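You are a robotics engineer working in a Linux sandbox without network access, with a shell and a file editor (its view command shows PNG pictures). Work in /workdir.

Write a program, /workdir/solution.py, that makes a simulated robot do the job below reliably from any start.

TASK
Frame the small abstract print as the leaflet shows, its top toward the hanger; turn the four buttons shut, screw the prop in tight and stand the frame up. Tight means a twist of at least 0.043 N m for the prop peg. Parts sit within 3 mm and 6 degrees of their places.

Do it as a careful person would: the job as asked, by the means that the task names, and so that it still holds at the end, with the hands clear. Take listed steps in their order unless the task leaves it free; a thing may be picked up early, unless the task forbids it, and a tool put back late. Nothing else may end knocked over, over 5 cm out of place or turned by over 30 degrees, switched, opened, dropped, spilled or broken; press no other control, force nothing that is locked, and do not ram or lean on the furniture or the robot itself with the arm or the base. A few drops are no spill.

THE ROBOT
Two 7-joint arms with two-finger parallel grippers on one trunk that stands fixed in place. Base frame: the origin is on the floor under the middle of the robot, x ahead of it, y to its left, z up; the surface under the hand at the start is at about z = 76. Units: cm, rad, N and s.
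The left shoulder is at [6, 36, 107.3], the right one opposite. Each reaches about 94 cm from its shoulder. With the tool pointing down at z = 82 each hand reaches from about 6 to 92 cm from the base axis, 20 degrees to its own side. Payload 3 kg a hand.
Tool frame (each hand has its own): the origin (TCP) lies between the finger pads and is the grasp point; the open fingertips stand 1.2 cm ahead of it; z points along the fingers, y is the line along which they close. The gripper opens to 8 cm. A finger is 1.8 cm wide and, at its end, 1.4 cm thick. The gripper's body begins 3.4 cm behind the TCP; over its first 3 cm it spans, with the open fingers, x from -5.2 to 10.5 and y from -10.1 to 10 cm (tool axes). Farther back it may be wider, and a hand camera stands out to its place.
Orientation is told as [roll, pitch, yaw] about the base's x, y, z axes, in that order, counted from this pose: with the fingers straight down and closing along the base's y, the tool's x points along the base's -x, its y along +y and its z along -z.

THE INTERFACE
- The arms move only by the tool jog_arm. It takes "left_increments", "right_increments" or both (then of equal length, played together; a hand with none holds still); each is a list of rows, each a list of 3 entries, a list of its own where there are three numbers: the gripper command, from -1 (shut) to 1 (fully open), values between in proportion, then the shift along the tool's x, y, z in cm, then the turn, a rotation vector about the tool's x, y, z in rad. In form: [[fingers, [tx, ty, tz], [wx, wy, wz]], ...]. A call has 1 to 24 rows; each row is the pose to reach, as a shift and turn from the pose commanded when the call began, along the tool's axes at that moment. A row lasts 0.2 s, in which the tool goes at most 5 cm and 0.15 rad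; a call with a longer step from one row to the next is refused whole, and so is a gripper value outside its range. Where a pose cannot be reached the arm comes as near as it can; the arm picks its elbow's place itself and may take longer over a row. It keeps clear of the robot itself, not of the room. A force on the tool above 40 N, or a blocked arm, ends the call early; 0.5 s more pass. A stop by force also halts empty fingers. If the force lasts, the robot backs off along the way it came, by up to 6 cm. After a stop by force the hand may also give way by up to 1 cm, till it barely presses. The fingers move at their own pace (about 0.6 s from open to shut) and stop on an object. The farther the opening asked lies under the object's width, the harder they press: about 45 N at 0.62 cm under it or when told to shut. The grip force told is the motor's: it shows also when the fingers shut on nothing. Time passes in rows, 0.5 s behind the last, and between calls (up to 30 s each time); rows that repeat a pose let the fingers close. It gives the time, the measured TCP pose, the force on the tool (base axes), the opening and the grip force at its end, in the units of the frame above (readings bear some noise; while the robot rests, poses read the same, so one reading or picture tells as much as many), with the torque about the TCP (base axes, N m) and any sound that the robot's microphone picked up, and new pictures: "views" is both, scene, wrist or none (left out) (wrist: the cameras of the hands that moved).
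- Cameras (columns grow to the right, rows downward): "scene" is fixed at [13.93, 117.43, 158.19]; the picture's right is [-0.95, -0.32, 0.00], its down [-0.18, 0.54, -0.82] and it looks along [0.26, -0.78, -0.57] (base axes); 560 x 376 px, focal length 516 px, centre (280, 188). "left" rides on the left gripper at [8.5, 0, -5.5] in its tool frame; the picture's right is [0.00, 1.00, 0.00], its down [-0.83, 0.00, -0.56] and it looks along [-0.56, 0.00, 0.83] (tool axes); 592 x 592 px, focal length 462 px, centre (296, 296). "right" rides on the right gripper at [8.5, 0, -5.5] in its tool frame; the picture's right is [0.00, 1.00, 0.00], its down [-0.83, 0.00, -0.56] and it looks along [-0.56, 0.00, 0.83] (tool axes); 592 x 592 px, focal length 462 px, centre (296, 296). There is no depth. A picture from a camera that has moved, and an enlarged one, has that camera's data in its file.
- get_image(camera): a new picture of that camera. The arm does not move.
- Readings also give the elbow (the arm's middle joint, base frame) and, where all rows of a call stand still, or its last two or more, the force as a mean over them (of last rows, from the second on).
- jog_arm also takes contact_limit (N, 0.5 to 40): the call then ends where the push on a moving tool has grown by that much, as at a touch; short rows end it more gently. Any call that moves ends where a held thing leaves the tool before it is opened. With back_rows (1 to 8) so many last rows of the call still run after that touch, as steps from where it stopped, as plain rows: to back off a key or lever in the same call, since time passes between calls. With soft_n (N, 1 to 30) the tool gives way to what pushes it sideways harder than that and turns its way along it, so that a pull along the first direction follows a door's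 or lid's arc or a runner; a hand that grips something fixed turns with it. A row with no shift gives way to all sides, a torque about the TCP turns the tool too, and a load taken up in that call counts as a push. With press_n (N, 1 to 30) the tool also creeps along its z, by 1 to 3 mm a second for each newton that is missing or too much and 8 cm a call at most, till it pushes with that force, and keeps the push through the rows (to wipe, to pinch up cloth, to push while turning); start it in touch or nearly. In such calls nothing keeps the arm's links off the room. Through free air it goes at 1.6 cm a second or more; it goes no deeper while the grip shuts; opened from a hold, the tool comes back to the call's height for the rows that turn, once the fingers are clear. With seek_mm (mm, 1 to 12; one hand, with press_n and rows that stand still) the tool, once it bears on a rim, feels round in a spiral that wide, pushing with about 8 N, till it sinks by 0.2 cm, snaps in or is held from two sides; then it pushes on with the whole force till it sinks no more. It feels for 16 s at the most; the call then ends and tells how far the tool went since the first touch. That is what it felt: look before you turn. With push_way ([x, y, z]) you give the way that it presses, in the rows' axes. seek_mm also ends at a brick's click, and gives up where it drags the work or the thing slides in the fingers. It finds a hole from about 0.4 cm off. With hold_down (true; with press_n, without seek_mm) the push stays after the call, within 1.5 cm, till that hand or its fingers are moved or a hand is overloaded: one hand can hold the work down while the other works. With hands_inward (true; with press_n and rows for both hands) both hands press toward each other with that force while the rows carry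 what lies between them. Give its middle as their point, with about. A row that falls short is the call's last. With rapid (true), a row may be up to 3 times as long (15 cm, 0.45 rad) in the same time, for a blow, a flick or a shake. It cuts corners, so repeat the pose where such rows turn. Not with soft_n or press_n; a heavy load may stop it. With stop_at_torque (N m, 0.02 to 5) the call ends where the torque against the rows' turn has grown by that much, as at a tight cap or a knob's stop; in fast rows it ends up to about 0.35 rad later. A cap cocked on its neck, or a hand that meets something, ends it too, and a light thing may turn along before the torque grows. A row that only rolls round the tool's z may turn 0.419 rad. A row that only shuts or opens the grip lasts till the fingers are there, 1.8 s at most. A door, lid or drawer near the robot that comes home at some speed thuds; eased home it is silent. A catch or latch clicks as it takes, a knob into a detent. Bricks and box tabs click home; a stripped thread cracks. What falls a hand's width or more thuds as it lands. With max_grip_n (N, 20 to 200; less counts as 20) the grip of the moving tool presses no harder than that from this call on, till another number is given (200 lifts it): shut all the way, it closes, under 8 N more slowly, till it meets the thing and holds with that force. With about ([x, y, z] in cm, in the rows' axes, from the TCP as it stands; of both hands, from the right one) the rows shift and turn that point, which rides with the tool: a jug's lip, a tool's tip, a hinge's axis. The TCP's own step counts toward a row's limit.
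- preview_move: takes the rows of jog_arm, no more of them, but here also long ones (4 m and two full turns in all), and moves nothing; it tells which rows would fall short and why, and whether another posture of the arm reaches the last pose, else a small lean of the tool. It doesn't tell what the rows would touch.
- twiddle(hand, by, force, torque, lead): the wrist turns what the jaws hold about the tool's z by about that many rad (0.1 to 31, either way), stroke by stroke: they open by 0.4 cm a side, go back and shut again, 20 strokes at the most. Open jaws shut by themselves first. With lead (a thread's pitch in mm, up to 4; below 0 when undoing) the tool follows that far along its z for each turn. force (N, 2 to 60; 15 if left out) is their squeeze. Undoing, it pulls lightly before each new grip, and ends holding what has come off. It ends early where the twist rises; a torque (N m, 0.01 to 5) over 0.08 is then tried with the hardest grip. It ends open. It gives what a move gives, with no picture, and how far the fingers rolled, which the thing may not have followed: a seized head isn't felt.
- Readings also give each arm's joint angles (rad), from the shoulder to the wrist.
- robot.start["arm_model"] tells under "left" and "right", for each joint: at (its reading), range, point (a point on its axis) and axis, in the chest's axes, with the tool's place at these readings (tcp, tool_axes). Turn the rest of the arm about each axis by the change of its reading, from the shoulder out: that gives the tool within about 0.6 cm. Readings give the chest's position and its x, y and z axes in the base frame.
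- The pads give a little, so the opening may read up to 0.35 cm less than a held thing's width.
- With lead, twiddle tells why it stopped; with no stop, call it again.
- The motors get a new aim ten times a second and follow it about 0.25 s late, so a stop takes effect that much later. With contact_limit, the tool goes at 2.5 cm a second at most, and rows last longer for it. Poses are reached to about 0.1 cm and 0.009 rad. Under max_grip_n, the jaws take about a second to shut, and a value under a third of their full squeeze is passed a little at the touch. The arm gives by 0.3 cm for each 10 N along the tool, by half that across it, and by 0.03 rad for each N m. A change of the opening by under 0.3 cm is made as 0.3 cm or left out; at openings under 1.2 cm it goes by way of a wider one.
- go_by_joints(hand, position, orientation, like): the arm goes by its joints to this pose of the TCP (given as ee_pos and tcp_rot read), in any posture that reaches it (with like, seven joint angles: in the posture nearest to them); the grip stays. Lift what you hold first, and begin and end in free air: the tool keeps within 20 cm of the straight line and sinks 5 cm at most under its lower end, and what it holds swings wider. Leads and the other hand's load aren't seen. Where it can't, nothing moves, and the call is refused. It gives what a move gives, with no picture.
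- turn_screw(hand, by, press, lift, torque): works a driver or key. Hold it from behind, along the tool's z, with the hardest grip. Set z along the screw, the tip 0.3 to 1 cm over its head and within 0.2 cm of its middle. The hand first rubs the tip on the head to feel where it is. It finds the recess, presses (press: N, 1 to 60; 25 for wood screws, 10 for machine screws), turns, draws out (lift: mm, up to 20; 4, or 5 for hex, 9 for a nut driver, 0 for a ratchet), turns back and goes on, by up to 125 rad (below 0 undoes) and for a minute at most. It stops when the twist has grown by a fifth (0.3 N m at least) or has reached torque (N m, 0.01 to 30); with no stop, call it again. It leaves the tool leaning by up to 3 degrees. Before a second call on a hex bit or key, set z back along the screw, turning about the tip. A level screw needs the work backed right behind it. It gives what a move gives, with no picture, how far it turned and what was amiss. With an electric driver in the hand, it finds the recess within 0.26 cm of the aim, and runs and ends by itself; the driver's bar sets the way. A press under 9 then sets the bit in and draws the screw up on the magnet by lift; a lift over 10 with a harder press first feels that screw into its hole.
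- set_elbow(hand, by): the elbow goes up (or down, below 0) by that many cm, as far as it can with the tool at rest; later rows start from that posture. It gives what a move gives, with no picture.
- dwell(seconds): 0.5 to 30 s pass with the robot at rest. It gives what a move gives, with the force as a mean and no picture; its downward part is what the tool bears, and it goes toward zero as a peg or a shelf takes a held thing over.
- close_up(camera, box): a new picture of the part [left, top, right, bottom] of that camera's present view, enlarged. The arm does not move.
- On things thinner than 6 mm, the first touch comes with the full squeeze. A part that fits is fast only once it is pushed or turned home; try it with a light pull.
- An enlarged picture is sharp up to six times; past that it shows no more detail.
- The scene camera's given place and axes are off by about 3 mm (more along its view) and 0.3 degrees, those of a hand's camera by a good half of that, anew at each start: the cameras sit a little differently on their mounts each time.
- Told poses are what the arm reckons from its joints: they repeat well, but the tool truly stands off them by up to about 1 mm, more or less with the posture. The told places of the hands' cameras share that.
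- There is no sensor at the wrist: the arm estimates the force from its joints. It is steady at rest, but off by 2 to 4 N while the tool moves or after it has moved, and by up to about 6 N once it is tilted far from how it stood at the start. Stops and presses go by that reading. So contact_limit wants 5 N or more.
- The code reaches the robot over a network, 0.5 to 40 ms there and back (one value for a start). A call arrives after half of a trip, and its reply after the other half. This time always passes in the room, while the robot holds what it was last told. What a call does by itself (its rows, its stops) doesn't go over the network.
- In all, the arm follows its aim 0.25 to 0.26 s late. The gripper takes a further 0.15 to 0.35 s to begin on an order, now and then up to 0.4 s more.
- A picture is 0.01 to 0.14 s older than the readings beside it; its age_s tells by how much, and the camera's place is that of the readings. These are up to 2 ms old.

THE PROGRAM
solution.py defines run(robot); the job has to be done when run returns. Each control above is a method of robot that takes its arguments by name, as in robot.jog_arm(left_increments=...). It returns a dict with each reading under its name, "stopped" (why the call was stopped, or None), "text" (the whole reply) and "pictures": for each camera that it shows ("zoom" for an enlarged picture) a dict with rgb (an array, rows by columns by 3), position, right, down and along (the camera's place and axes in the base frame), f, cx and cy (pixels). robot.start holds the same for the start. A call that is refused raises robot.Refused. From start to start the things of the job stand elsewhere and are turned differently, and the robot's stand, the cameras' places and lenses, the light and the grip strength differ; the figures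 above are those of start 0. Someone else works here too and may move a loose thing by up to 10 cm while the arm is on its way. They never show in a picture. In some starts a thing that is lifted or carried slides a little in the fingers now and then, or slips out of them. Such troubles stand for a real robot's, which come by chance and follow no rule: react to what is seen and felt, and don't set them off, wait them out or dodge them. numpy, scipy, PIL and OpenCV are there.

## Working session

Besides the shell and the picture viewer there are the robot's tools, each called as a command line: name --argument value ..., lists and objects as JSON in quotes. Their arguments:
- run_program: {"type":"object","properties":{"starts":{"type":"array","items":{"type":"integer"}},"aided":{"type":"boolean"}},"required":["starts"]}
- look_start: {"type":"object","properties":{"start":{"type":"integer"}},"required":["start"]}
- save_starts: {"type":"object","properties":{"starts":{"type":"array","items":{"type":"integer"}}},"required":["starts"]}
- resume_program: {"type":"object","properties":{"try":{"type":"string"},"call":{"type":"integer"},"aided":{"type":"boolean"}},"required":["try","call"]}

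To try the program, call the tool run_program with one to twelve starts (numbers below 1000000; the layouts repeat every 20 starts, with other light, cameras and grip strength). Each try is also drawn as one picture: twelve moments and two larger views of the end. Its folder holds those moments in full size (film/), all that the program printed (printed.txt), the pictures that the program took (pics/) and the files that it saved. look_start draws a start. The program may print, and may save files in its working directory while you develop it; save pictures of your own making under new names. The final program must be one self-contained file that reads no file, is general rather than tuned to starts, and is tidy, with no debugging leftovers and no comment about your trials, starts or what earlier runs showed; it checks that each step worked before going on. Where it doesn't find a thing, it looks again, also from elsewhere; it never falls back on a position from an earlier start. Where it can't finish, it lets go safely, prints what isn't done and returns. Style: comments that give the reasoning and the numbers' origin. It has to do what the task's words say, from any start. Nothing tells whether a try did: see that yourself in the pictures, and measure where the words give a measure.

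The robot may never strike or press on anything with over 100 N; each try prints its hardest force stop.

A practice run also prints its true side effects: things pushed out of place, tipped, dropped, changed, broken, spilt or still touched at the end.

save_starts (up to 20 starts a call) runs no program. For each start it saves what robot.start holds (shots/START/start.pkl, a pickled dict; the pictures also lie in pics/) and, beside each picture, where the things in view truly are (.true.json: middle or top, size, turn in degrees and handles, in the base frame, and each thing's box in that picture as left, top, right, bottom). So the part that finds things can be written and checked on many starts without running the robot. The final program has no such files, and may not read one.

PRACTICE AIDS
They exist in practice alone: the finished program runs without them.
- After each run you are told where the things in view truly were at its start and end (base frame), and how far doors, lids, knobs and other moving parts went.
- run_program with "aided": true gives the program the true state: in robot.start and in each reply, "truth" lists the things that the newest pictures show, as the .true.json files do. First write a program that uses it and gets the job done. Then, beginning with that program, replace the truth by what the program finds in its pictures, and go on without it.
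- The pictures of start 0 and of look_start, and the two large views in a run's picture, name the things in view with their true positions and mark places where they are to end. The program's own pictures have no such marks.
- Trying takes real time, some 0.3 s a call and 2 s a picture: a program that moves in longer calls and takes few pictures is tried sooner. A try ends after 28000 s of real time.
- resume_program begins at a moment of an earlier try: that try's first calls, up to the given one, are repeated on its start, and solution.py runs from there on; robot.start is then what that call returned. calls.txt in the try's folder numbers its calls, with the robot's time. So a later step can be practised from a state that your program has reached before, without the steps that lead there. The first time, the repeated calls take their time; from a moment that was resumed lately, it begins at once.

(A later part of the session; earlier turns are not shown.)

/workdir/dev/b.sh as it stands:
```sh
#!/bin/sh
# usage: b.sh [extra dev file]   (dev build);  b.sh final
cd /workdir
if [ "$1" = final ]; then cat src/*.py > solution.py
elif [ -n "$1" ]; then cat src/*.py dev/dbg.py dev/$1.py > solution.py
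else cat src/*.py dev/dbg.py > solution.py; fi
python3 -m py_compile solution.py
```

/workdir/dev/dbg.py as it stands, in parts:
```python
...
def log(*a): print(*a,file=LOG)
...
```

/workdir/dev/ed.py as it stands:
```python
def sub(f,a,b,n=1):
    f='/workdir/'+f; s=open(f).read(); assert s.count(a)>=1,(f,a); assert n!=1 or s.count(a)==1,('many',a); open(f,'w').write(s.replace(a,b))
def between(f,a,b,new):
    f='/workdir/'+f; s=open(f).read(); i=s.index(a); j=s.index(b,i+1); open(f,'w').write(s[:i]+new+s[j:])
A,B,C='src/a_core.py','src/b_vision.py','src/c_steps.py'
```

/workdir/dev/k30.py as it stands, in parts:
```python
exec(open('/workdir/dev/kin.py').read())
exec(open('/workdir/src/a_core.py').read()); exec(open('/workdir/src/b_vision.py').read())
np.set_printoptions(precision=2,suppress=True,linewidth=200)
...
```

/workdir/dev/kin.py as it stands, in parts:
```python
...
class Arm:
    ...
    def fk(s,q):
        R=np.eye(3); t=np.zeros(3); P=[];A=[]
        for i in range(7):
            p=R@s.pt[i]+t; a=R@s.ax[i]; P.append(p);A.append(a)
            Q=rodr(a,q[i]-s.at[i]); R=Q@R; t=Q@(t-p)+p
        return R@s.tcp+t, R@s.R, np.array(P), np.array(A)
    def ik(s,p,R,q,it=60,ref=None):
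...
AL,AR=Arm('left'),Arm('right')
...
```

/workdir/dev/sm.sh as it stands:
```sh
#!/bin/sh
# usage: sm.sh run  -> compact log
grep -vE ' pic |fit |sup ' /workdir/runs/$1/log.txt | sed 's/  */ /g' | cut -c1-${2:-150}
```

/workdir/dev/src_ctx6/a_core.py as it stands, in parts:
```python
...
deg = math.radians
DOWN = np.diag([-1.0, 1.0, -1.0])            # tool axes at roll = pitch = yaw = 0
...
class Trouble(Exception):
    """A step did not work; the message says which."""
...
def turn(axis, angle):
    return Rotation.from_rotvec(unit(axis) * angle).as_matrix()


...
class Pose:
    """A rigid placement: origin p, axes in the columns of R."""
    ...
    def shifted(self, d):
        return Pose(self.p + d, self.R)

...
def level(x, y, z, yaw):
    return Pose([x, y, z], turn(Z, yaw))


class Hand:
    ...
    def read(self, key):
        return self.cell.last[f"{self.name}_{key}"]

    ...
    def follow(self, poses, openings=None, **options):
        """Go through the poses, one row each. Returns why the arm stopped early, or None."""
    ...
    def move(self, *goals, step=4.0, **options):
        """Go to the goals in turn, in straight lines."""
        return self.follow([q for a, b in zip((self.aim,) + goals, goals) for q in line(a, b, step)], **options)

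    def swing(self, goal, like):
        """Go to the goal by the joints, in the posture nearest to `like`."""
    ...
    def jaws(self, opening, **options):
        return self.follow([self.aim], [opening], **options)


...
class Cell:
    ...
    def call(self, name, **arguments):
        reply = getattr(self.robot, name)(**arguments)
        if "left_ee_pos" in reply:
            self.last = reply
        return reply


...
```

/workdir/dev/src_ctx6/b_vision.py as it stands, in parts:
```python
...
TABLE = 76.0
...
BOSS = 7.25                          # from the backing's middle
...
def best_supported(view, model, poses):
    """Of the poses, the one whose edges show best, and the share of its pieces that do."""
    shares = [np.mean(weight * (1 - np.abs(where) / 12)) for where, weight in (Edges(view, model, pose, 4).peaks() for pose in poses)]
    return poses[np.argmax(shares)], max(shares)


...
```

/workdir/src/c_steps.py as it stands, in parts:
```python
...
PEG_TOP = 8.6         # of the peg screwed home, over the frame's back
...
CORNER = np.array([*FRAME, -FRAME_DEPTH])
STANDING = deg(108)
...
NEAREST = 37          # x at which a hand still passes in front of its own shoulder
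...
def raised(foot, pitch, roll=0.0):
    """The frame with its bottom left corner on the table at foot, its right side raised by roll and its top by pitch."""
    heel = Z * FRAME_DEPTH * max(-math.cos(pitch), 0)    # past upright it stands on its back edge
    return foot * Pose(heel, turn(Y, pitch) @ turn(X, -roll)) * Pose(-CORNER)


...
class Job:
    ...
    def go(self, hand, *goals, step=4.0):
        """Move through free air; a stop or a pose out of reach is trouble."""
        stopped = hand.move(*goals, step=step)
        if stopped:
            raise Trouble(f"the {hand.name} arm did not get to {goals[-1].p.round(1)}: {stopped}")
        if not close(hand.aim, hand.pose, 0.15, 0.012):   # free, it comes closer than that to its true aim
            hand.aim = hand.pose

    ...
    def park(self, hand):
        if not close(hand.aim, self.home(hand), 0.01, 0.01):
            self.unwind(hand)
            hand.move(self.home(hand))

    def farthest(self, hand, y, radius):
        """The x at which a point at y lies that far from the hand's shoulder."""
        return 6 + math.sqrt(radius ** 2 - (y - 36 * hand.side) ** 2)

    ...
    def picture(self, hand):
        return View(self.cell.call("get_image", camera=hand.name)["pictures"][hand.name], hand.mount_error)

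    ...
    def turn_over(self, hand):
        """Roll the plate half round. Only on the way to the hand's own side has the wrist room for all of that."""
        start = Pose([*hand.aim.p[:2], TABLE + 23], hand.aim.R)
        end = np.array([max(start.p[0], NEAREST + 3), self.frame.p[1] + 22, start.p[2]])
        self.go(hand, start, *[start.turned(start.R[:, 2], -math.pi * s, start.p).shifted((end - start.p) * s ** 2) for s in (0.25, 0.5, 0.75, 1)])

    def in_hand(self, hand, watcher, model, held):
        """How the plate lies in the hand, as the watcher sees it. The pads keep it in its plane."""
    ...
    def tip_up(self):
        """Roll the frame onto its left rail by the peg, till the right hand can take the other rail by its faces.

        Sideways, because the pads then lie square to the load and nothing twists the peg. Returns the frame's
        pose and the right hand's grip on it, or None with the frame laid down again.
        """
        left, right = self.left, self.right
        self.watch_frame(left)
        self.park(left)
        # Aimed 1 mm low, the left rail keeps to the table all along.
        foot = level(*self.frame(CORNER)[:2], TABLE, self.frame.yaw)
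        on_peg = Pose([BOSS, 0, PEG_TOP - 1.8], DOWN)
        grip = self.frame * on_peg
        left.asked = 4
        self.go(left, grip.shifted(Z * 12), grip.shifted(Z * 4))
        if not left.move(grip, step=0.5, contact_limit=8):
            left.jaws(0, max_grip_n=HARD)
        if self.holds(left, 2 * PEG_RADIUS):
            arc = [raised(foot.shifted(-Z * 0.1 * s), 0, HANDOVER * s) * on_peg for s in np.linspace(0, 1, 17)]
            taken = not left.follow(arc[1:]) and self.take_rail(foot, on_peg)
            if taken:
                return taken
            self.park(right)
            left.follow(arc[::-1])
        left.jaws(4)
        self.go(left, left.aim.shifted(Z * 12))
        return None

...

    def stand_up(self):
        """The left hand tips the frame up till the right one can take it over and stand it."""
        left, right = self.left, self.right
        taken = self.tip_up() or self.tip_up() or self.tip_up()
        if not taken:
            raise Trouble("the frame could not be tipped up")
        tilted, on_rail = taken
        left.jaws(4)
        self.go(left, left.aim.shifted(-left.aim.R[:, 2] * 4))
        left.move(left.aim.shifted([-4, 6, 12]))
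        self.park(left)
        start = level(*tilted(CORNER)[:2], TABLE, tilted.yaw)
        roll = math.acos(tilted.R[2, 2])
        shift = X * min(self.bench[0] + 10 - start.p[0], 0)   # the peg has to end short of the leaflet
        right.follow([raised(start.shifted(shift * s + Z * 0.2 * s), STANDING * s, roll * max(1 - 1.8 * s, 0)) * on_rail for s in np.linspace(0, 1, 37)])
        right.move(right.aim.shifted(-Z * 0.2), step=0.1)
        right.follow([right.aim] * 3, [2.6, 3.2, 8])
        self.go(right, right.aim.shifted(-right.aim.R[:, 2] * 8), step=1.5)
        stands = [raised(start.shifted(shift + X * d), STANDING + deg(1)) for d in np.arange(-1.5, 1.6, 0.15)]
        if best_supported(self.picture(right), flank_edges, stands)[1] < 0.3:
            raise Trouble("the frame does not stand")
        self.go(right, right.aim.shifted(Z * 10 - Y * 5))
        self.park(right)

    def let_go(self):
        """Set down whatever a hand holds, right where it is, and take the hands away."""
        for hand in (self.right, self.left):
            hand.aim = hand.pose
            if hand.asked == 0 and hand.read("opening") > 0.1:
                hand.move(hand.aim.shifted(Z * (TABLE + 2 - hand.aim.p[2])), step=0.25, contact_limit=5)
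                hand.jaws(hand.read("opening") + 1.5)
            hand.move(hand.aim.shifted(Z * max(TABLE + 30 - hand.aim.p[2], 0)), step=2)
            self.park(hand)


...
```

View /tmp/m.png

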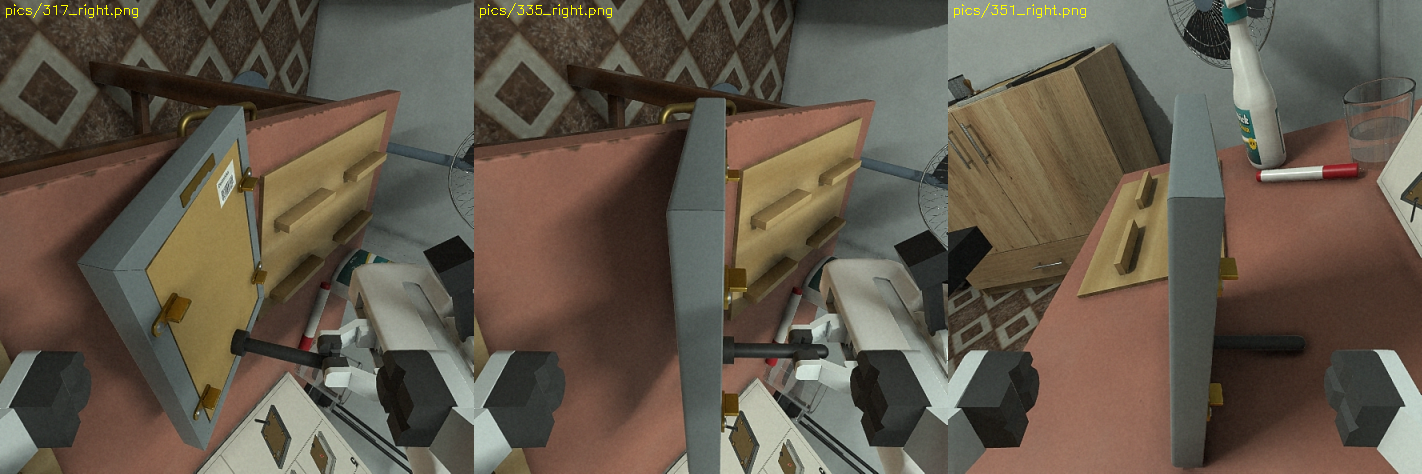

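```bash
cd /workdir; cat > /tmp/e2.py <<'E'
exec(open('/workdir/dev/ed.py').read())
sub(C,"on_peg = Pose([BOSS, 0, PEG_TOP - 1.8], DOWN)","on_peg = Pose([BOSS, 0, PEG_TOP - 2.6], DOWN)")
between(C,'    def stand_up(self):','    def let_go(self):','''    def set_upright(self, tilted, on_rail):
        """Swing the frame up on its bottom left corner till it leans on the peg. Returns whether it stands."""
        left, right = self.left, self.right
        left.jaws(4)
        self.go(left, left.aim.shifted(-left.aim.R[:, 2] * 5))
        left.move(left.aim.shifted([-4, 6, 12]))
        self.park(left)
        x, y = tilted(CORNER)[:2]
        roll = math.acos(tilted.R[2, 2])
        # The peg has to end short of the leaflet, and the wrist, 7 cm beyond the foot and 36 to its right, within reach.
        end = min(x, self.bench[0] + 10, self.farthest(right, y - 36, 73) - 7)
        right.follow([raised(level(x + (end - x) * s, y, TABLE + 0.2 * s, tilted.yaw * (1 - s)), STANDING * s, roll * max(1 - 1.8 * s, 0)) * on_rail
                      for s in np.linspace(0, 1, 37)])
        right.move(right.aim.shifted(-Z * 0.2), step=0.1)
        right.follow([right.aim] * 3, [2.6, 3.2, 8])
        self.go(right, right.aim.shifted(-right.aim.R[:, 2] * 8), step=1.5)
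        stands = [raised(level(end + d, y, TABLE, 0), STANDING + deg(1)) for d in np.arange(-1.5, 1.6, 0.15)]
        share = best_supported(self.picture(right), flank_edges, stands)[1]
        self.go(right, right.aim.shifted(Z * 10 - Y * 5))
        self.park(right)
        return share > 0.3

    def stand_up(self):
        for _ in range(4):
            taken = self.tip_up()
            if taken and self.set_upright(*taken):
                return
        raise Trouble("the frame could not be stood up")

''')
E
python3 /tmp/e2.py; dev/sm.sh 040_start39 190 | grep -n -B8 -A22 turn_over | head -60; for r in runs/040_*; do echo $r; grep -B4 'turn_over' $r/log.txt | grep ' jog ' | sed 's/  */ /g' | cut -c1-150; done
```

```text
125-119 l jog pinch_up<pick_by_edge [ 35. -14.79 79.48] F [1.9 0.4 7.2] w 1.93 q [0.5, 0.7, 0.3, 2.2, -1.0, -0.3, -1.4] 
126- T print [36.5, -20.9, 80.8] -90.0 25 [78.0, 83.6]
127-120 l jog pinch_up<pick_by_edge [ 34.99 -15.2 83.71] F [ 3.1 -2. 4.4] w 0.65 q [0.5, 0.7, 0.3, 2.2, -1.0, -0.4, -1.4] 
128- T print [36.5, -21.7, 82.0] -90.0 42 [77.7, 86.4]
129-121 l jog pinch_up<pick_by_edge [ 34.93 -16.85 86.35] F [ 2.4 -0.9 -1. ] w 0.23 q [0.5, 0.6, 0.3, 2.2, -1.0, -0.5, -1.4] 
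130- T print [36.6, -21.7, 87.0] -90.0 42 [82.6, 91.4]
131-122 l jog pinch_up<pick_by_edge [ 34.99 -16.87 91.33] F [2.1 0.5 1.9] w 0.23 q [0.3, 0.6, 0.5, 2.2, -1.2, -0.4, -1.2] 
132- T print [36.9, 3.8, 93.9] -90.0 125 [85.5, 102.4]
133:123 l jog turn_over<put_print [38.1 8.01 98.99] F [ 2.2 -1.4 -0.3] w 0.23 q [-0.9, 0.4, 1.2, 2.4, -2.2, -0.6, 1.9] 
134- T print [37.2, 6.9, 94.0] -89.0 130 [86.3, 101.7]
135:124 l jog turn_over<put_print [38.44 11.28 98.84] F [ 2. -0.7 -0.1] w 0.23 q [-1.1, 0.4, 1.3, 2.4, -2.3, -0.6, 2.1] 
136- SHORT ['left hand out of reach, approached as far as the arm can: row 2 (row 2: joint 6, 7 at its end (1 is at the shoulder); short by 1.7 cm and 0.07 rad)']
137-125 r jog let_go [ 34.95 -49.95 116.65] F [-0.9 0. -1.2] w 8.0 q [-0.2, -0.6, -0.1, 2.4, -0.2, 1.6, -0.3] 
138-126 r jog unwind<park [ 35.04 -35.98 116.69] F [ 0.3 -0.8 0. ] w 8.0 q [-0.1, -0.7, 0.1, 2.4, 0.0, 1.7, -0.1] 
139-127 r go_ unwind<park [ 34.93 -36. 116.63] F [ 0. 0.3 -0.9] w 8.0 q [-0.1, -0.7, 0.1, 2.4, 0.0, 1.7, -0.1] 
140-128 r jog park<let_go [ 34.98 -50.05 116.62] F [-0.6 0.8 -0.8] w 8.0 q [-0.2, -0.6, -0.1, 2.4, -0.2, 1.6, -0.3] 
141- T print [37.2, 7.0, 88.0] -89.0 130 [80.3, 95.7]
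142-129 l jog let_go [38.47 11.3 92.92] F [2.9 2.3 1.5] w 0.23 q [-0.9, 0.6, 1.0, 2.5, -2.2, -0.5, 1.8] 
143- T print [37.1, 6.9, 83.3] -91.0 133 [76.0, 90.7]
144-130 l jog let_go [38.56 11.39 88. ] F [1.3 0.9 4. ] w 0.25 q [-0.8, 0.7, 0.9, 2.5, -2.2, -0.3, 1.7] stopped in row 22 (left hand): the force on the tool changed by as much as was asked; the 
145- T print [37.0, 6.8, 78.5] -107.0 165 [76.0, 81.0]
146-131 l jog let_go [38.45 11.29 87.98] F [2.3 1.9 1.2] w 1.75 q [-0.8, 0.8, 0.9, 2.5, -2.2, -0.3, 1.7] 
147-132 l jog let_go [38.25 11.21 99.39] F [ 2.3 -1. -0.1] w 1.75 q [-1.1, 0.4, 1.3, 2.4, -2.3, -0.6, 2.1] 
148- SHORT ['left hand out of reach, approached as far as the arm can: row 6 (row 6: joint 6, 7 at its end (1 is at the shoulder); short by 0.6 cm and 0.0 rad)']
149-133 l jog unwind<park [38.29 11.23 99.37] F [ 1.8 -0.9 -1.5] w 1.75 q [-1.1, 0.4, 1.3, 2.4, -2.3, -0.6, 2.1] 
150- SHORT ['left hand out of reach, approached as far as the arm can: row 1 (row 1: joint 6, 7 at its end (1 is at the shoulder); short by 1.9 cm and 0.105 rad)']
151-134 l go_ unwind<park [ 34.93 12. 116.64] F [ 3.9 1.8 -0.3] w 1.75 q [0.0, -0.5, 0.5, 2.2, 0.3, 1.6, 0.4] 
152-135 l jog park<let_go [ 34.97 49.9 116.65] F [ 1.6 -1. 0.2] w 1.75 q [-0.2, -0.6, -0.1, 2.4, -0.1, 1.6, -0.3] 
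runs/040_start20
120 l jog pinch_up<pick_by_edge [44.82 -3.48 86.36] F [ 1. 3. -0.1] w 0.23 q [-0.5, 0.9, 1.1, 2.5, -0.4, -0.1, -2.5] 
121 l jog pinch_up<pick_by_edge [44.87 -3.51 91.37] F [ 0.6 1.4 -2.9] w 0.23 q [-0.6, 0.8, 1.2, 2.5, -0.3, -0.1, -2.5] 
122 l jog turn_over<put_print [44.78 20.49 99.02] F [-0.2 0.8 -0.1] w 0.23 q [-1.9, 0.6, 2.0, 2.7, 0.5, 0.6, -0.9] 
123 l jog turn_over<put_print [44.8 35. 99.05] F [ 0.8 -0.7 -2.4] w 0.23 q [-2.3, 0.5, 2.0, 2.6, 0.4, 0.9, -0.5] 
runs/040_start29
124 l jog pinch_up<pick_by_edge [ 65.3 -10.2 86.29] F [ 0.3 0.2 -0.6] w 0.22 q [-0.3, 1.3, 1.1, 1.7, -0.7, 0.4, -2.4] 
125 l jog pinch_up<pick_by_edge [ 65.32 -10.25 91.31] F [ 0.7 -0.2 -1.7] w 0.22 q [-0.4, 1.3, 1.2, 1.7, -0.7, 0.4, -2.3] 
126 l jog turn_over<put_print [65.31 13.06 99.05] F [ 0. -1.4 -1.5] w 0.22 q [-0.9, 0.7, 1.2, 2.1, 0.2, 0.6, -0.6] 
127 l jog turn_over<put_print [65.34 27.08 99.05] F [ 1.1 -0.7 -1.4] w 0.22 q [-1.1, 0.6, 1.2, 2.1, 0.4, 0.8, -0.2] 
runs/040_start32
125 l jog pinch_up<pick_by_edge [29.9 -0.74 86.33] F [ 1.3 -1.9 -1.7] w 0.22 q [2.3, -1.2, -2.0, 2.6, -2.2, 0.2, -1.0] 
126 l jog pinch_up<pick_by_edge [29.87 -0.72 91.32] F [ 2.4 -1.5 -2.5] w 0.22 q [2.3, -1.0, -1.9, 2.6, -2.0, 0.1, -1.0] 
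127 l jog turn_over<put_print [36.18 22.84 99.03] F [ 1.4 -1.9 -2.5] w 0.22 q [1.1, -1.2, -1.3, 3.0, -0.4, 0.7, -0.3] 
128 l jog turn_over<put_print [40.04 37.03 99.03] F [ 1.5 -3.8 -0.3] w 0.22 q [0.9, -1.1, -1.4, 2.7, -0.3, 1.0, -0.0] 
runs/040_start34
128 l jog pinch_up<pick_by_edge [ 45.67 -11.93 86.33] F [-1. 2.2 -0.3] w 0.22 q [-0.2, 1.0, 0.9, 2.2, -1.0, -0.1, -1.9] 
129 l jog pinch_up<pick_by_edge [ 45.62 -11.85 91.27] F [-0.4 0.7 -0.1] w 0.22 q [-0.4, 0.9, 1.0, 2.2, -0.9, -0.0, -1.9] 
130 l jog turn_over<put_print [45.55 12.18 98.97] F [-0.4 0.6 0.2] w 0.21 q [-1.5, 0.8, 1.7, 2.7, 0.0, 0.3, -0.4] 
131 l jog turn_over<put_print [45.56 26.56 98.97] F [-0.8 0.5 0.5] w 0.21 q [-1.9, 0.8, 1.9, 2.7, 0.2, 0.7, -0.1] 
runs/040_start35
120 l jog pinch_up<pick_by_edge [49.64 -7.16 86.33] F [ 0.1 -3.2 1.7] w 0.23 q [-0.4, 1.0, 1.0, 2.2, -0.8, -0.0, -2.1] 
121 l jog pinch_up<pick_by_edge [49.66 -7.16 91.31] F [ 0.6 -0.4 4. ] w 0.23 q [-0.5, 1.0, 1.1, 2.3, -0.8, 0.0, -2.1] 
122 l jog turn_over<put_print [49.54 16.36 99. ] F [-2. -2. 2.7] w 0.23 q [-1.5, 0.7, 1.7, 2.6, 0.2, 0.4, -0.6] 
123 l jog turn_over<put_print [49.62 30.57 99.02] F [-3.1 -3.8 1.9] w 0.23 q [-1.9, 0.6, 1.8, 2.6, 0.3, 0.8, -0.2] 
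runs/040_start37
126 l jog pinch_up<pick_by_edge [ 31.03 -12.59 86.28] F [ 1.1 0. -0.2] w 0.21 q [0.2, 0.6, 0.7, 2.5, -0.6, -0.5, -1.9] 
127 l jog pinch_up<pick_by_edge [ 31.02 -12.58 91.3 ] F [ 1. 0.4 -0.4] w 0.21 q [-0.0, 0.5, 0.8, 2.5, -0.7, -0.4, -1.8] 
128 l jog turn_over<put_print [36.58 9.5 98.98] F [ 1.1 -0.6 -0.1] w 0.21 q [-1.6, 0.9, 1.9, 2.9, -0.1, 0.2, -0.3] 
129 l jog turn_over<put_print [39.96 22.84 98.99] F [ 0.8 -0.1 -0.1] w 0.21 q [-2.0, 0.9, 2.0, 2.9, 0.1, 0.6, 0.0] 
runs/040_start38
141 l jog pinch_up<pick_by_edge [39.74 -9.93 86.33] F [-0.5 -0.6 2.2] w 0.2 q [-0.1, 0.8, 0.8, 2.4, -0.8, -0.3, -2.0] 
142 l jog pinch_up<pick_by_edge [39.78 -9.91 91.41] F [ 0.1 -1.5 1.4] w 0.2 q [-0.3, 0.7, 1.0, 2.4, -0.8, -0.2, -1.9] 
143 l jog turn_over<put_print [39.89 16.11 99.02] F [-0.9 -1.1 0.9] w 0.2 q [-1.8, 0.9, 1.9, 2.9, 0.0, 0.4, -0.5] 
144 l jog turn_over<put_print [40.01 31.75 98.99] F [-0.8 -1.2 0.8] w 0.2 q [-2.3, 0.8, 2.0, 2.8, 0.1, 0.8, -0.2] 
runs/040_start39
121 l jog pinch_up<pick_by_edge [ 34.93 -16.85 86.35] F [ 2.4 -0.9 -1. ] w 0.23 q [0.5, 0.6, 0.3, 2.2, -1.0, -0.5, -1.4] 
122 l jog pinch_up<pick_by_edge [ 34.99 -16.87 91.33] F [2.1 0.5 1.9] w 0.23 q [0.3, 0.6, 0.5, 2.2, -1.2, -0.4, -1.2] 
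123 l jog turn_over<put_print [38.1 8.01 98.99] F [ 2.2 -1.4 -0.3] w 0.23 q [-0.9, 0.4, 1.2, 2.4, -2.2, -0.6, 1.9] 
124 l jog turn_over<put_print [38.44 11.28 98.84] F [ 2. -0.7 -0.1] w 0.23 q [-1.1, 0.4, 1.3, 2.4, -2.3, -0.6, 2.1] 
```

```bash
cd /workdir; cat > dev/k31.py <<'E'
exec(open('/workdir/dev/kin.py').read())
exec(open('/workdir/src/a_core.py').read()); exec(open('/workdir/src/b_vision.py').read())
import glob,re
np.set_printoptions(precision=1,suppress=True,linewidth=200)
for f in sorted(glob.glob('/workdir/runs/03[5-9]*/log.txt')+glob.glob('/workdir/runs/040*/log.txt')):
    ls=open(f).read().split('\n'); k=[i for i,l in enumerate(ls) if 'turn_over' in l]
    if not k: continue
    l=[l for l in ls[:k[0]] if 'pinch_up' in l][-1]
    q=np.array(eval(l[l.index('q [')+2:l.rindex(']')+1]))
    fy=[float(re.findall(r'[-\d.]+',l)[1]) for l in ls[:k[0]] if 'T frame' in l][-1]
    p,R,_,_=AL.fk(q)
    for z in np.linspace(p[2],106,5): q,e=AL.ik(np.r_[p[:2],z],R,q)
    p,R,_,_=AL.fk(q)
    goal=np.array([max(p[0],40),fy+10,106]); Rg=turn(R[:,2],math.pi)@R
    like=np.array([-1.0,0.5,1.1,2.4,0.3,0.7,-0.2])
    qg,e2=AL.ik(goal,Rg,like)
    pts=[];el=[]
    for s in np.linspace(0,1,30):
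        a,Ra,P,_=AL.fk(q+(qg-q)*s); pts+= [a+Ra@np.array([x,0,zz]) for x in(-9,9) for zz in (0,13)]; el.append(P[3])
    pts=np.array(pts); el=np.array(el)
    print(f.split('/')[-2],'e %.1f %.1f'%(e,e2),q,qg,'p',p,'plate',pts.min(0),pts.max(0),'elbow',el.max(0)[:2],el.min(0)[2].round())
E
python3 dev/k31.py
```

```text
035_start17 e 0.0 0.0 [-0.7  0.6  1.6  2.5 -1.   0.1 -1.6] [-1.9  0.7  2.4  2.8  0.6  0.5 -0. ] p [ 34.7 -12.2 106. ] plate [ 25.7 -22.   91.7] [ 49.8  11.2 113.5] elbow [25.5 52.5] 133.0
035_start2 e 0.0 0.0 [-0.9  0.9  1.6  2.3 -0.4  0.5 -2.5] [-2.   0.4  2.   2.4  0.5  1.  -0.4] p [ 52.1  -1.1 106. ] plate [ 42.7 -11.4  91.8] [ 62.1  26.1 113.6] elbow [27.4 53.1] 127.0
035_start4 e 0.0 0.0 [-0.6  0.9  1.5  2.3 -1.1  0.2 -1.4] [-1.9  0.7  2.4  2.8  0.6  0.6  0.1] p [ 33.8 -15.7 106. ] plate [ 24.3 -25.6  94. ] [ 49.3  11.  115.9] elbow [30.9 53.1] 128.0
035_start9 e 0.0 0.0 [-0.5  1.1  1.4  1.7 -0.6  0.6 -2.2] [-0.9  0.5  1.2  2.   0.6  0.8 -0.1] p [ 65.9  -9.2 106. ] plate [ 56.9 -20.1  90.6] [ 75.5  16.2 112.6] elbow [35.8 45.9] 119.0
036_start1 e 0.0 0.0 [-0.7  0.7  1.6  2.5 -0.8  0.1 -1.8] [-2.1  0.7  2.4  2.8  0.5  0.6 -0.1] p [ 34.3 -12.4 106. ] plate [ 25.3 -22.5  90.6] [ 49.2  15.5 112.4] elbow [26.3 54.2] 132.0
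036_start17 e 0.0 0.0 [-0.7  0.6  1.6  2.5 -1.   0.1 -1.6] [-1.9  0.7  2.4  2.8  0.6  0.5 -0. ] p [ 34.7 -12.2 106. ] plate [ 25.7 -22.   91.7] [ 49.8  11.2 113.5] elbow [25.5 52.5] 133.0
036_start3 e 0.0 0.0 [-0.5  1.   1.4  1.9 -0.6  0.6 -2. ] [-1.6  0.2  1.9  2.3  0.7  0.9 -0.1] p [ 53.6 -14.4 106. ] plate [ 43.9 -23.6  95.9] [ 63.3  12.1 118.6] elbow [34.3 46.8] 123.0
036_start4 e 0.0 0.0 [-0.6  0.9  1.5  2.3 -1.1  0.2 -1.4] [-1.9  0.7  2.4  2.8  0.6  0.6  0.1] p [ 33.8 -15.7 106. ] plate [ 24.3 -25.6  94. ] [ 49.3  11.  115.9] elbow [30.9 53.1] 128.0
036_start5 e 0.0 0.0 [-1.6  0.7  2.1  2.7  0.3  0.4 -2.9] [-2.3  0.7  2.2  2.7  0.4  0.9 -0.2] p [ 44.3   7.8 106. ] plate [35.3 -2.  90.2] [ 53.9  29.4 112.1] elbow [13.1 53.8] 135.0
036_start9 e 0.0 0.0 [-0.5  1.1  1.4  1.7 -0.6  0.6 -2.2] [-0.9  0.5  1.2  2.   0.6  0.8 -0.1] p [ 65.9  -9.2 106. ] plate [ 56.9 -20.1  90.6] [ 75.5  16.  112.6] elbow [35.8 45.8] 119.0
037_start10 e 0.0 0.0 [-0.4  1.   1.4  2.  -0.9  0.3 -1.9] [-1.8  0.5  2.2  2.6  0.7  0.6 -0.2] p [ 45.1 -20.2 106. ] plate [ 35.6 -31.   97. ] [ 56.5  11.7 119.6] elbow [34.7 51.5] 123.0
037_start11 e 0.0 0.0 [-0.4  0.9  1.4  2.1 -0.9  0.3 -1.7] [-1.9  0.6  2.4  2.7  0.6  0.5 -0. ] p [ 39.3 -20.3 106. ] plate [ 29.9 -30.3  96.7] [ 50.1   9.3 118.9] elbow [32.5 52. ] 126.0
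037_start6 e 0.0 0.0 [-1.   0.6  1.8  2.5  0.3  0.2 -2.9] [-2.2  0.7  2.2  2.6  0.5  0.9 -0.3] p [ 45.2  -3.8 106. ] plate [ 36.2 -14.4  90.6] [ 55.3  26.3 112.7] elbow [22.1 53.4] 134.0
037_start7 e 0.0 0.0 [-0.7  0.9  1.5  2.3 -0.8  0.3 -2. ] [-2.   0.6  2.3  2.7  0.5  0.7 -0.1] p [ 42.8 -11.3 106. ] plate [ 33.4 -21.7  93.6] [ 53.4  16.1 115.6] elbow [30.4 54.1] 127.0
037_start8 e 0.0 0.0 [-0.6  0.8  1.5  2.3 -1.   0.3 -1.6] [-2.   0.6  2.4  2.7  0.6  0.5  0. ] p [ 43.  -13.2 106. ] plate [ 34.  -23.3  95.1] [ 54.2  13.5 117.2] elbow [30.4 52.8] 128.0
037_start9 e 0.0 0.0 [-0.5  1.1  1.4  1.7 -0.6  0.6 -2.2] [-0.9  0.5  1.2  2.   0.6  0.8 -0.1] p [ 65.9  -9.2 106. ] plate [ 56.9 -20.1  90.6] [ 75.5  16.  112.6] elbow [35.8 45.8] 119.0
039_start20 e 0.0 0.0 [-1.   0.7  1.7  2.5 -0.3  0.2 -2.4] [-2.2  0.7  2.3  2.7  0.4  0.8 -0.2] p [ 44.5  -4.6 106. ] plate [ 35.6 -14.6  90.5] [ 55.6  23.5 112.3] elbow [24.7 54.8] 131.0
039_start33 e 0.0 0.0 [-1.2  0.5  2.3  2.7  0.6  0.1 -2.7] [-2.2  0.8  2.4  2.8  0.4  0.7  0. ] p [ 30.8  -7.3 106. ] plate [ 21.7 -16.7  90.2] [ 49.   19.7 112.1] elbow [14.9 53.7] 134.0
039_start36 e 0.0 0.0 [-1.4  0.6  2.   2.6  0.4  0.3 -2.9] [-2.2  0.6  2.2  2.6  0.5  0.9 -0.2] p [ 46.9   4.8 106. ] plate [37.9 -5.5 90.4] [ 56.9  29.  112.4] elbow [16.3 52.4] 135.0
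039_start39 e 0.0 0.0 [-0.5  0.8  1.5  2.3 -1.1  0.2 -1.4] [-2.   0.7  2.4  2.8  0.6  0.5  0.1] p [ 36.5 -17.2 106. ] plate [ 27.6 -27.2  94.8] [ 49.7  11.4 116.7] elbow [29.9 52.3] 129.0
040_start20 e 0.0 0.0 [-1.   0.7  1.7  2.5 -0.2  0.2 -2.4] [-2.2  0.7  2.3  2.7  0.5  0.8 -0.1] p [ 45.2  -4.  106. ] plate [ 36.2 -14.   90.5] [ 55.8  23.4 112.3] elbow [24. 54.] 132.0
040_start29 e 0.0 0.0 [-0.5  1.1  1.4  1.7 -0.6  0.6 -2.2] [-0.9  0.5  1.2  2.   0.6  0.8 -0.1] p [ 65.9  -9.2 106. ] plate [ 56.9 -20.1  90.6] [ 75.5  16.  112.6] elbow [35.8 45.8] 119.0
040_start32 e 0.1 0.0 [ 1.9 -0.2 -1.3  2.4 -2.1 -0.6 -0.3] [-2.4  0.8  2.3  2.8  0.4  0.9 -0. ] p [ 32.   -0.1 106. ] plate [ 22.9 -12.1  66.9] [ 56.8  26.6 106.3] elbow [23.3 55.6] 133.0
040_start34 e 0.0 0.0 [-0.7  0.9  1.5  2.2 -0.7  0.3 -1.9] [-1.8  0.4  2.2  2.5  0.6  0.6 -0.1] p [ 50.7  -7.7 106. ] plate [ 41.7 -17.8  94.4] [ 61.5  15.6 116.2] elbow [29.6 50.3] 128.0
040_start35 e 0.0 0.0 [-0.8  0.9  1.5  2.3 -0.7  0.3 -2. ] [-2.   0.6  2.2  2.6  0.6  0.8 -0.1] p [ 46.6  -7.9 106. ] plate [ 37.5 -18.   93. ] [ 57.   18.9 115. ] elbow [30.1 54.2] 126.0
040_start37 e 0.0 0.0 [-0.7  0.6  1.6  2.5 -1.   0.1 -1.6] [-1.9  0.7  2.4  2.8  0.6  0.5 -0. ] p [ 34.7 -12.2 106. ] plate [ 25.7 -22.   91.7] [ 49.8  11.1 113.5] elbow [25.5 52.4] 133.0
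040_start38 e 0.0 0.0 [-0.7  0.8  1.6  2.4 -0.8  0.2 -1.9] [-2.2  0.8  2.4  2.8  0.4  0.7 -0.1] p [ 40.7 -10.7 106. ] plate [ 31.8 -20.4  91.7] [ 52.5  19.7 113.5] elbow [27.7 55.8] 130.0
040_start39 e 0.0 0.0 [ 0.5  0.3  0.3  1.9 -2.1 -0.6  0. ] [-1.9  0.7  2.4  2.8  0.6  0.5  0. ] p [ 35.6 -17.2 106. ] plate [ 26.5 -31.5  90.6] [ 60.6  10.9 113.4] elbow [24.8 51.8] 134.0
```

```bash
cd /workdir; cat > /tmp/e3.py <<'E'
exec(open('/workdir/dev/ed.py').read())
between(A,'    def swing(self, goal, like):','    def jaws(','''    def swing(self, goal, like):
        """Go to the goal by the joints, in the posture nearest to `like`. Returns False if the arm finds no way."""
        try:
            reply = self.cell.call("go_by_joints", hand=self.name, position=goal.p.tolist(), like=like,
                                   orientation=Rotation.from_matrix(goal.R @ DOWN).as_euler("xyz").tolist())
        except self.cell.robot.Refused:
            return False
        self.aim = self.pose if reply["stopped"] else goal
        return not reply["stopped"]

''')
between(C,'    def turn_over(self, hand):','    def in_hand(','''    def turn_over(self, hand):
        """Roll the plate half round, high over the table and by the joints: in a straight line the wrist runs out of room."""
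        x, y = hand.aim.p[:2]
        over = turn(hand.aim.R[:, 2], math.pi) @ hand.aim.R
        for aside in (10, 22, 0):
            hand.move(Pose([x, y, TABLE + 30], hand.aim.R))
            if hand.swing(Pose([max(x, NEAREST + 3), self.frame.p[1] + aside, TABLE + 30], over), [-1, 0.5, 1.1, 2.4, 0.3, 0.7, -0.2]):
                return
            x, y = max(x, NEAREST + 8), y + 10
        raise Trouble("the print could not be turned over")

''')
E
python3 /tmp/e3.py; dev/sm.sh 040_start38 200 | sed -n '/^11[0-9] .*pick_by/,/^14[0-1] /p' | head -50
```

```text
115 l jog unwind<pick_by_edge [ 34.98 12.03 116.66] F [ 1.2 0.1 -1.5] w 7.62 q [-0.1, -0.6, 0.6, 2.2, 0.4, 1.6, 0.3] 
116 l go_ unwind<pick_by_edge [ 35. 12.03 116.62] F [ 1.8 0.3 -1.2] w 7.62 q [0.0, -0.5, 0.5, 2.2, 0.3, 1.6, 0.4] 
117 l jog look_down<measure [ 43.41 -5.57 104.09] F [ 2. 1.7 -0.1] w 7.62 q [0.1, 0.3, 0.6, 1.9, 0.4, 1.3, 0.5] 
119 l jog pinch_up<pick_by_edge [39.68 -5.85 95.23] F [ 0.1 -1.1 0.1] w 3.03 q [0.1, 0.2, 0.8, 2.2, -0.2, 0.8, -0.6] 
120 l jog pinch_up<pick_by_edge [39.61 -4.2 81.72] F [-0.6 -0.2 1.7] w 3.03 q [-0.1, 0.7, 0.8, 2.5, -0.4, -0.2, -2.2] 
121 l jog pinch_up<pick_by_edge [39.66 -5.82 79.26] F [ 0.2 -0.5 1.7] w 3.03 q [0.0, 0.7, 0.7, 2.4, -0.4, -0.2, -2.2] 
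 T print [41.0, -11.4, 78.8] -89.0 1 [78.6, 79.1]
122 l jog pinch_up<pick_by_edge [39.76 -5.86 79.46] F [-0.1 1.3 8.5] w 1.87 q [0.0, 0.7, 0.7, 2.4, -0.4, -0.2, -2.2] 
 T print [41.0, -13.1, 78.7] -89.0 0 [78.6, 78.9]
123 l jog pinch_up<pick_by_edge [39.75 -5.86 79.75] F [-1.2 2.4 6.9] w 0.0 q [-0.0, 0.7, 0.7, 2.4, -0.4, -0.2, -2.2] stopped in row 3 (left hand): the force on the tool passed its limit at 40 N (the r
124 l jog pinch_up<pick_by_edge [39.7 -5.92 84.56] F [-0.2 0.1 0.6] w 0.0 q [-0.2, 0.6, 0.8, 2.5, -0.5, -0.1, -2.1] 
125 l jog pick_by_edge<put_print [39.7 -5.91 84.55] F [-0.4 0.4 0.7] w 2.99 q [-0.2, 0.6, 0.8, 2.5, -0.5, -0.1, -2.1] 
126 l jog pick_by_edge<put_print [39.65 -4.29 87.09] F [-0.1 -1. 0.9] w 2.99 q [-0.3, 0.6, 1.0, 2.5, -0.5, -0.1, -2.1] 
127 l jog pick_by_edge<put_print [39.79 -4.22 97.16] F [-0.8 -1.1 -0.3] w 2.99 q [0.0, 0.1, 0.8, 2.3, -0.1, 0.8, -0.6] 
128 l jog unwind<pick_by_edge [ 35.09 11.95 116.59] F [ 1.7 -0.3 -1.5] w 2.99 q [-0.1, -0.6, 0.6, 2.2, 0.4, 1.6, 0.3] 
129 l go_ unwind<pick_by_edge [ 34.99 11.95 116.59] F [ 1.3 0.4 -1.4] w 2.99 q [0.0, -0.5, 0.5, 2.2, 0.3, 1.6, 0.4] 
130 l jog look_down<measure [ 43.54 -5.44 104.11] F [ 1.3 -0.3 -0.3] w 2.99 q [0.1, 0.3, 0.6, 1.9, 0.4, 1.4, 0.5] 
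132 l jog find<measure [ 32.56 -11.29 120.27] F [ 0.9 -0.3 -1.3] w 7.99 q [0.2, 0.1, 0.7, 1.7, 0.2, 1.6, 1.0] 
134 l jog look_down<measure [ 43.38 -7.35 104.23] F [ 3. 1.5 -0.8] w 7.99 q [0.1, 0.3, 0.6, 1.8, 0.3, 1.3, 0.6] 
136 l jog pinch_up<pick_by_edge [39.7 -7.74 95.18] F [-0.7 -0.5 -0.8] w 3.03 q [0.1, 0.2, 0.8, 2.2, -0.2, 0.8, -0.5] 
137 l jog pinch_up<pick_by_edge [39.64 -6.2 81.7 ] F [-0.8 -0.9 1.3] w 3.03 q [-0.0, 0.7, 0.7, 2.4, -0.7, -0.2, -2.0] 
138 l jog pinch_up<pick_by_edge [39.71 -7.8 79.23] F [ 0. -0.2 0.7] w 3.03 q [0.1, 0.7, 0.6, 2.4, -0.6, -0.2, -2.0] 
 T print [41.0, -13.3, 78.9] -89.0 3 [78.4, 79.3]
139 l jog pinch_up<pick_by_edge [39.77 -7.81 79.64] F [-0.4 1.7 9.1] w 1.84 q [0.1, 0.7, 0.6, 2.4, -0.6, -0.2, -2.0] 
 T print [41.0, -13.7, 80.4] -89.0 32 [76.9, 83.8]
140 l jog pinch_up<pick_by_edge [39.7 -8.4 83.83] F [-0.5 -3.3 5. ] w 0.48 q [-0.1, 0.7, 0.7, 2.4, -0.7, -0.3, -2.0] 
```

```bash
cd /workdir; sed -n '120,125p' runs/040_start38/calls.txt | cut -c1-400; grep -h "passed its limit" runs/03[5-9]*/log.txt runs/040*/log.txt | sed 's/  */ /g' | cut -c1-400; echo; for r in runs/03[5-9]* runs/040*; do echo -n "$(basename $r): "; grep -A12 'pinch_up' $r/log.txt | grep 'pinch_up' | awk '{print}' | sed 's/  */ /g' | sed -E 's/.*F \[ ?([-0-9.]+) ([-0-9.]+) ([-0-9.]+) ?\] w ([0-9.]+).*/\3|\4/' | tr '\n' ' '; echo; done | cut -c1-230
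```

```text
120 210.1 s jog_arm
121 211.6 s jog_arm
122 217.1 s jog_arm
123 218.1 s jog_arm
124 219.4 s jog_arm
125 220.5 s jog_arm
85 l jog feel<settle [54.03 1.14 78.5 ] F [-0.9 0.3 0.4] w 7.58 q [0.9, 0.6, -0.3, 2.0, 0.3, 0.5, 0.4] stopped in row 18 (left hand): the force on the tool passed its limit at 40 N (the readings are from after the stop); the commanded pose is now the measured one
236 l jog turn_button<turn_buttons [55.67 5.97 79.44] F [0.8 0.8 0.8] w 2.02 q [0.3, 0.6, 0.2, 2.1, -0.3, 0.5, -0.7] stopped in row 2 (left hand): the force on the tool passed its limit at 42 N (the readings are from after the stop); the commanded pose is now the measured one
215 l jog turn_button<turn_buttons [50.22 9.6 79.41] F [ 0.2 -2.3 1.9] w 2.02 q [0.4, 0.4, 0.1, 2.3, -0.1, 0.4, -0.8] stopped in row 2 (left hand): the force on the tool passed its limit at 43 N (the readings are from after the stop); the commanded pose is now the measured one
193 l jog turn_button<turn_buttons [67.37 -1.3 79.39] F [ 0.9 -1.4 0.7] w 2.0 q [0.2, 1.0, 0.5, 1.4, -0.5, 0.9, -0.7] stopped in row 2 (left hand): the force on the tool passed its limit at 40 N (the readings are from after the stop); the commanded pose is now the measured one
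24 r jog look_down<calibrate [ 32.77 17.39 118.53] F [-3.1 -1.1 7.7] w 8.01 q [0.3, 0.3, 0.8, 1.5, 0.2, 1.5, 1.0] stopped in row 2 (left hand): the force on the tool passed its limit at 51 N (the readings are from after the stop) (hand on the other arm); the commanded pose is now the measured one
26 r jog calibrate<survey [ 32.38 19.06 116.81] F [0. 1.8 2.2] w 8.01 q [0.3, 0.2, 0.8, 1.7, 0.2, 1.3, 1.2] stopped in row 4 (left hand): the force on the tool passed its limit at 55 N (the readings are from after the stop) (hand on the other arm); the commanded pose is now the measured one
123 l jog pinch_up<pick_by_edge [39.75 -5.86 79.75] F [-1.2 2.4 6.9] w 0.0 q [-0.0, 0.7, 0.7, 2.4, -0.4, -0.2, -2.2] stopped in row 3 (left hand): the force on the tool passed its limit at 40 N (the readings are from after the stop); the commanded pose is now the measured one

035_start17: -0.1|3.01 0.4|3.01 7.5|2.08 2.4|0.71 -0.7|0.25 -1.5|0.25 -0.4|3.1 1.3|3.1 0.2|3.1 7.3|1.89 2.9|0.62 -0.2|0.22 -1.7|0.22 
035_start2: 1.7|3.01 0.6|3.01 7.1|1.89 3.2|0.66 0.5|0.24 -1.2|0.24 1.|3.04 0.5|3.04 -0.3|3.04 7.6|1.85 3.7|0.59 0.2|0.21 0.8|0.21 
035_start4: -0.4|3.01 -0.1|3.01 4.7|1.98 0.|0.64 -2.3|0.26 -3.5|0.26 -0.6|2.98 -1.4|2.98 0.5|2.98 5.9|1.98 1.2|0.64 -3.6|0.22 -2.7|0.22 
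035_start9: 0.8|3.01 -0.7|3.01 7.3|2.09 3.4|0.7 -1.3|0.25 -1.|0.25 -0.8|3.15 -0.5|3.15 -0.8|3.15 5.3|2.02 2.6|0.65 -1.|0.22 -0.6|0.22 
036_start1: 1.1|3.0 0.9|3.0 7.8|1.9 4.6|0.64 0.1|0.23 0.3|0.23 0.7|3.06 1.5|3.06 1.8|3.06 9.4|1.82 4.7|0.59 1.2|0.2 0.|0.2 
036_start17: -0.9|3.01 -0.7|3.01 5.4|2.01 3.5|0.65 -0.9|0.25 -1.1|0.22 1.1|3.07 -1.|3.07 1.|3.07 8.1|1.95 2.1|0.62 -0.8|0.22 -0.6|0.22 
036_start3: 0.1|3.01 2.2|3.01 8.6|1.87 1.5|0.63 -0.6|0.23 -1.7|0.23 0.1|3.1 2.3|3.1 2.3|3.1 6.2|1.76 1.4|0.59 -1.6|0.2 -3.1|0.2 
036_start4: -0.5|3.01 -0.1|3.01 5.7|2.05 1.3|0.67 -2.1|0.26 -3.1|0.26 1.8|2.98 -1.1|2.98 -0.4|2.98 4.2|1.82 0.6|0.61 -2.2|0.22 -1.8|0.22 
036_start5: 0.7|3.0 1.6|3.0 6.4|1.96 3.8|0.67 0.6|0.25 -0.3|0.25 -0.2|3.06 0.4|3.06 2.1|3.06 7.8|1.84 3.6|0.63 -1.|0.21 0.1|0.21 
036_start9: 0.1|3.01 0.6|3.01 7.1|1.91 -1.3|0.63 -2.5|0.24 -2.2|0.23 0.1|3.14 -0.9|3.14 0.|3.14 5.3|2.0 1.7|0.65 -0.4|0.22 -2.4|0.22 
037_start10: 1.1|3.02 2.6|3.02 7.|2.11 1.6|0.72 -0.2|0.26 -1.|0.26 0.4|3.06 0.7|3.06 -1.|3.06 6.3|0.0 -0.2|2.99 1.6|2.99 0.1|2.99 6.5|1.69 2.6|0.44 -0.5|0.22 -0.6|0.22 
037_start11: 2.4|3.02 1.7|3.02 6.6|2.05 3.2|0.68 1.4|0.26 0.3|0.26 2.1|3.07 2.|3.07 1.2|3.07 6.5|1.98 2.6|0.68 1.2|0.23 0.3|0.21 
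037_start6: -1.7|3.01 0.2|3.01 5.2|1.96 1.9|0.66 -2.8|0.24 -2.7|0.24 0.|3.18 -0.7|3.18 -1.|3.18 6.4|1.89 2.1|0.59 -1.2|0.21 -2.1|0.21 
037_start7: 0.1|3.02 -0.9|3.02 2.4|2.09 0.9|0.7 -0.8|0.26 -2.9|0.26 0.9|3.04 0.2|3.04 0.7|3.04 4.5|2.07 2.4|0.68 -0.8|0.23 -0.4|0.23 
037_start8: 1.3|3.02 0.6|3.02 3.9|2.11 -0.5|0.72 -1.9|0.27 -3.4|0.27 0.2|3.02 -0.4|3.02 0.5|3.02 4.7|1.96 0.8|0.65 -0.9|0.23 -3.2|0.23 
037_start9: -0.1|3.01 2.1|3.01 8.2|1.96 2.4|0.66 -4.|0.24 -2.8|0.23 -2.1|3.14 -0.7|3.14 -0.9|3.14 6.7|2.04 2.8|0.67 -1.1|0.22 -1.7|0.22 
038_start11: 
039_start20: 0.8|3.02 -0.4|3.02 3.9|2.08 -0.6|0.7 -1.9|0.26 -0.2|0.26 -0.3|3.02 0.7|3.02 -1.1|3.02 4.3|2.11 0.8|0.7 -1.8|0.26 -1.5|0.26 
039_start32: -0.8|3.03 -0.6|3.03 3.4|1.99 -0.9|0.68 -1.6|0.26 -3.2|0.26 
039_start33: 3.1|3.02 0.5|3.02 5.3|2.03 2.2|0.7 0.5|0.26 1.3|0.26 1.1|2.99 1.1|2.99 1.6|2.99 6.5|1.86 3.7|0.61 1.4|0.23 0.1|0.23 
039_start34: 0.5|3.01 0.8|3.01 6.5|2.0 3.2|0.66 -0.3|0.24 -1.|0.24 
039_start35: 2.|3.01 4.1|3.01 11.|2.16 5.6|0.74 2.6|0.25 0.2|0.25 
039_start36: 1.5|3.02 0.1|3.02 5.4|1.96 1.2|0.66 0.|0.25 -1.5|0.25 -1.|3.04 1.4|3.04 -0.5|3.04 5.3|2.08 1.7|0.68 0.2|0.22 -1.4|0.22 
039_start38: 1.5|3.03 1.6|3.03 7.6|1.97 2.5|0.65 -0.2|0.24 -0.4|0.24 
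039_start39: 0.3|3.02 0.1|3.02 5.9|2.13 2.8|0.72 -1.2|0.26 -0.4|0.26 -0.2|3.01 -1.1|3.01 2.6|3.01 6.1|1.93 1.9|0.64 0.7|0.23 -0.8|0.23 
040_start20: 0.2|3.02 0.1|3.02 5.9|2.08 0.7|0.7 -1.2|0.26 -1.4|0.26 -1.4|2.99 0.1|2.99 -0.2|2.99 3.6|2.08 0.4|0.68 -0.1|0.23 -2.9|0.23 
040_start29: -1.2|3.0 -0.5|3.0 4.5|2.04 1.7|0.7 -1.6|0.26 -2.4|0.26 0.2|3.0 -0.4|3.0 -0.8|3.0 5.8|1.81 1.5|0.59 -0.6|0.22 -1.7|0.22 
040_start32: -0.6|3.03 -0.4|3.03 2.9|2.02 1.|0.7 -2.9|0.26 -3.6|0.26 -0.7|3.08 -0.2|3.08 -0.4|3.08 2.9|1.85 -0.4|0.63 -1.7|0.22 -2.5|0.22 
040_start34: 1.3|3.01 0.6|3.01 5.7|1.95 2.6|0.67 0.1|0.24 -0.8|0.24 0.1|3.0 0.2|3.0 2.6|3.0 7.5|2.09 3.2|0.69 -0.3|0.22 -0.1|0.22 
040_start35: 2.5|3.01 2.9|3.01 8.6|2.11 3.3|0.7 1.8|0.25 1.|0.25 1.9|3.08 2.4|3.08 3.5|3.08 9.|2.02 5.9|0.67 1.7|0.23 4.|0.23 
040_start37: 0.2|3.02 -0.7|3.02 5.7|2.09 1.8|0.69 -1.7|0.23 -2.2|0.23 0.|3.0 1.2|3.0 1.3|3.0 6.2|1.94 1.7|0.64 -0.2|0.21 -0.4|0.21 
040_start38: 1.2|3.03 1.3|3.03 8.3|2.07 4.1|0.71 0.6|0.27 1.3|0.27 0.1|3.03 1.7|3.03 1.7|3.03 8.5|1.87 6.9|0.0 0.6|0.0 -0.8|3.03 1.3|3.03 0.7|3.03 9.1|1.84 5.|0.48 2.2|0.2 1.4|0.2 
040_start39: 1.7|3.02 0.9|3.02 5.7|2.04 3.8|0.68 0.4|0.26 2.5|0.26 -0.8|3.01 -0.1|3.01 0.3|3.01 7.2|1.93 4.4|0.65 -1.|0.23 1.9|0.23 
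```

```bash
cd /workdir; dev/b.sh
```

```text
(no output)
```

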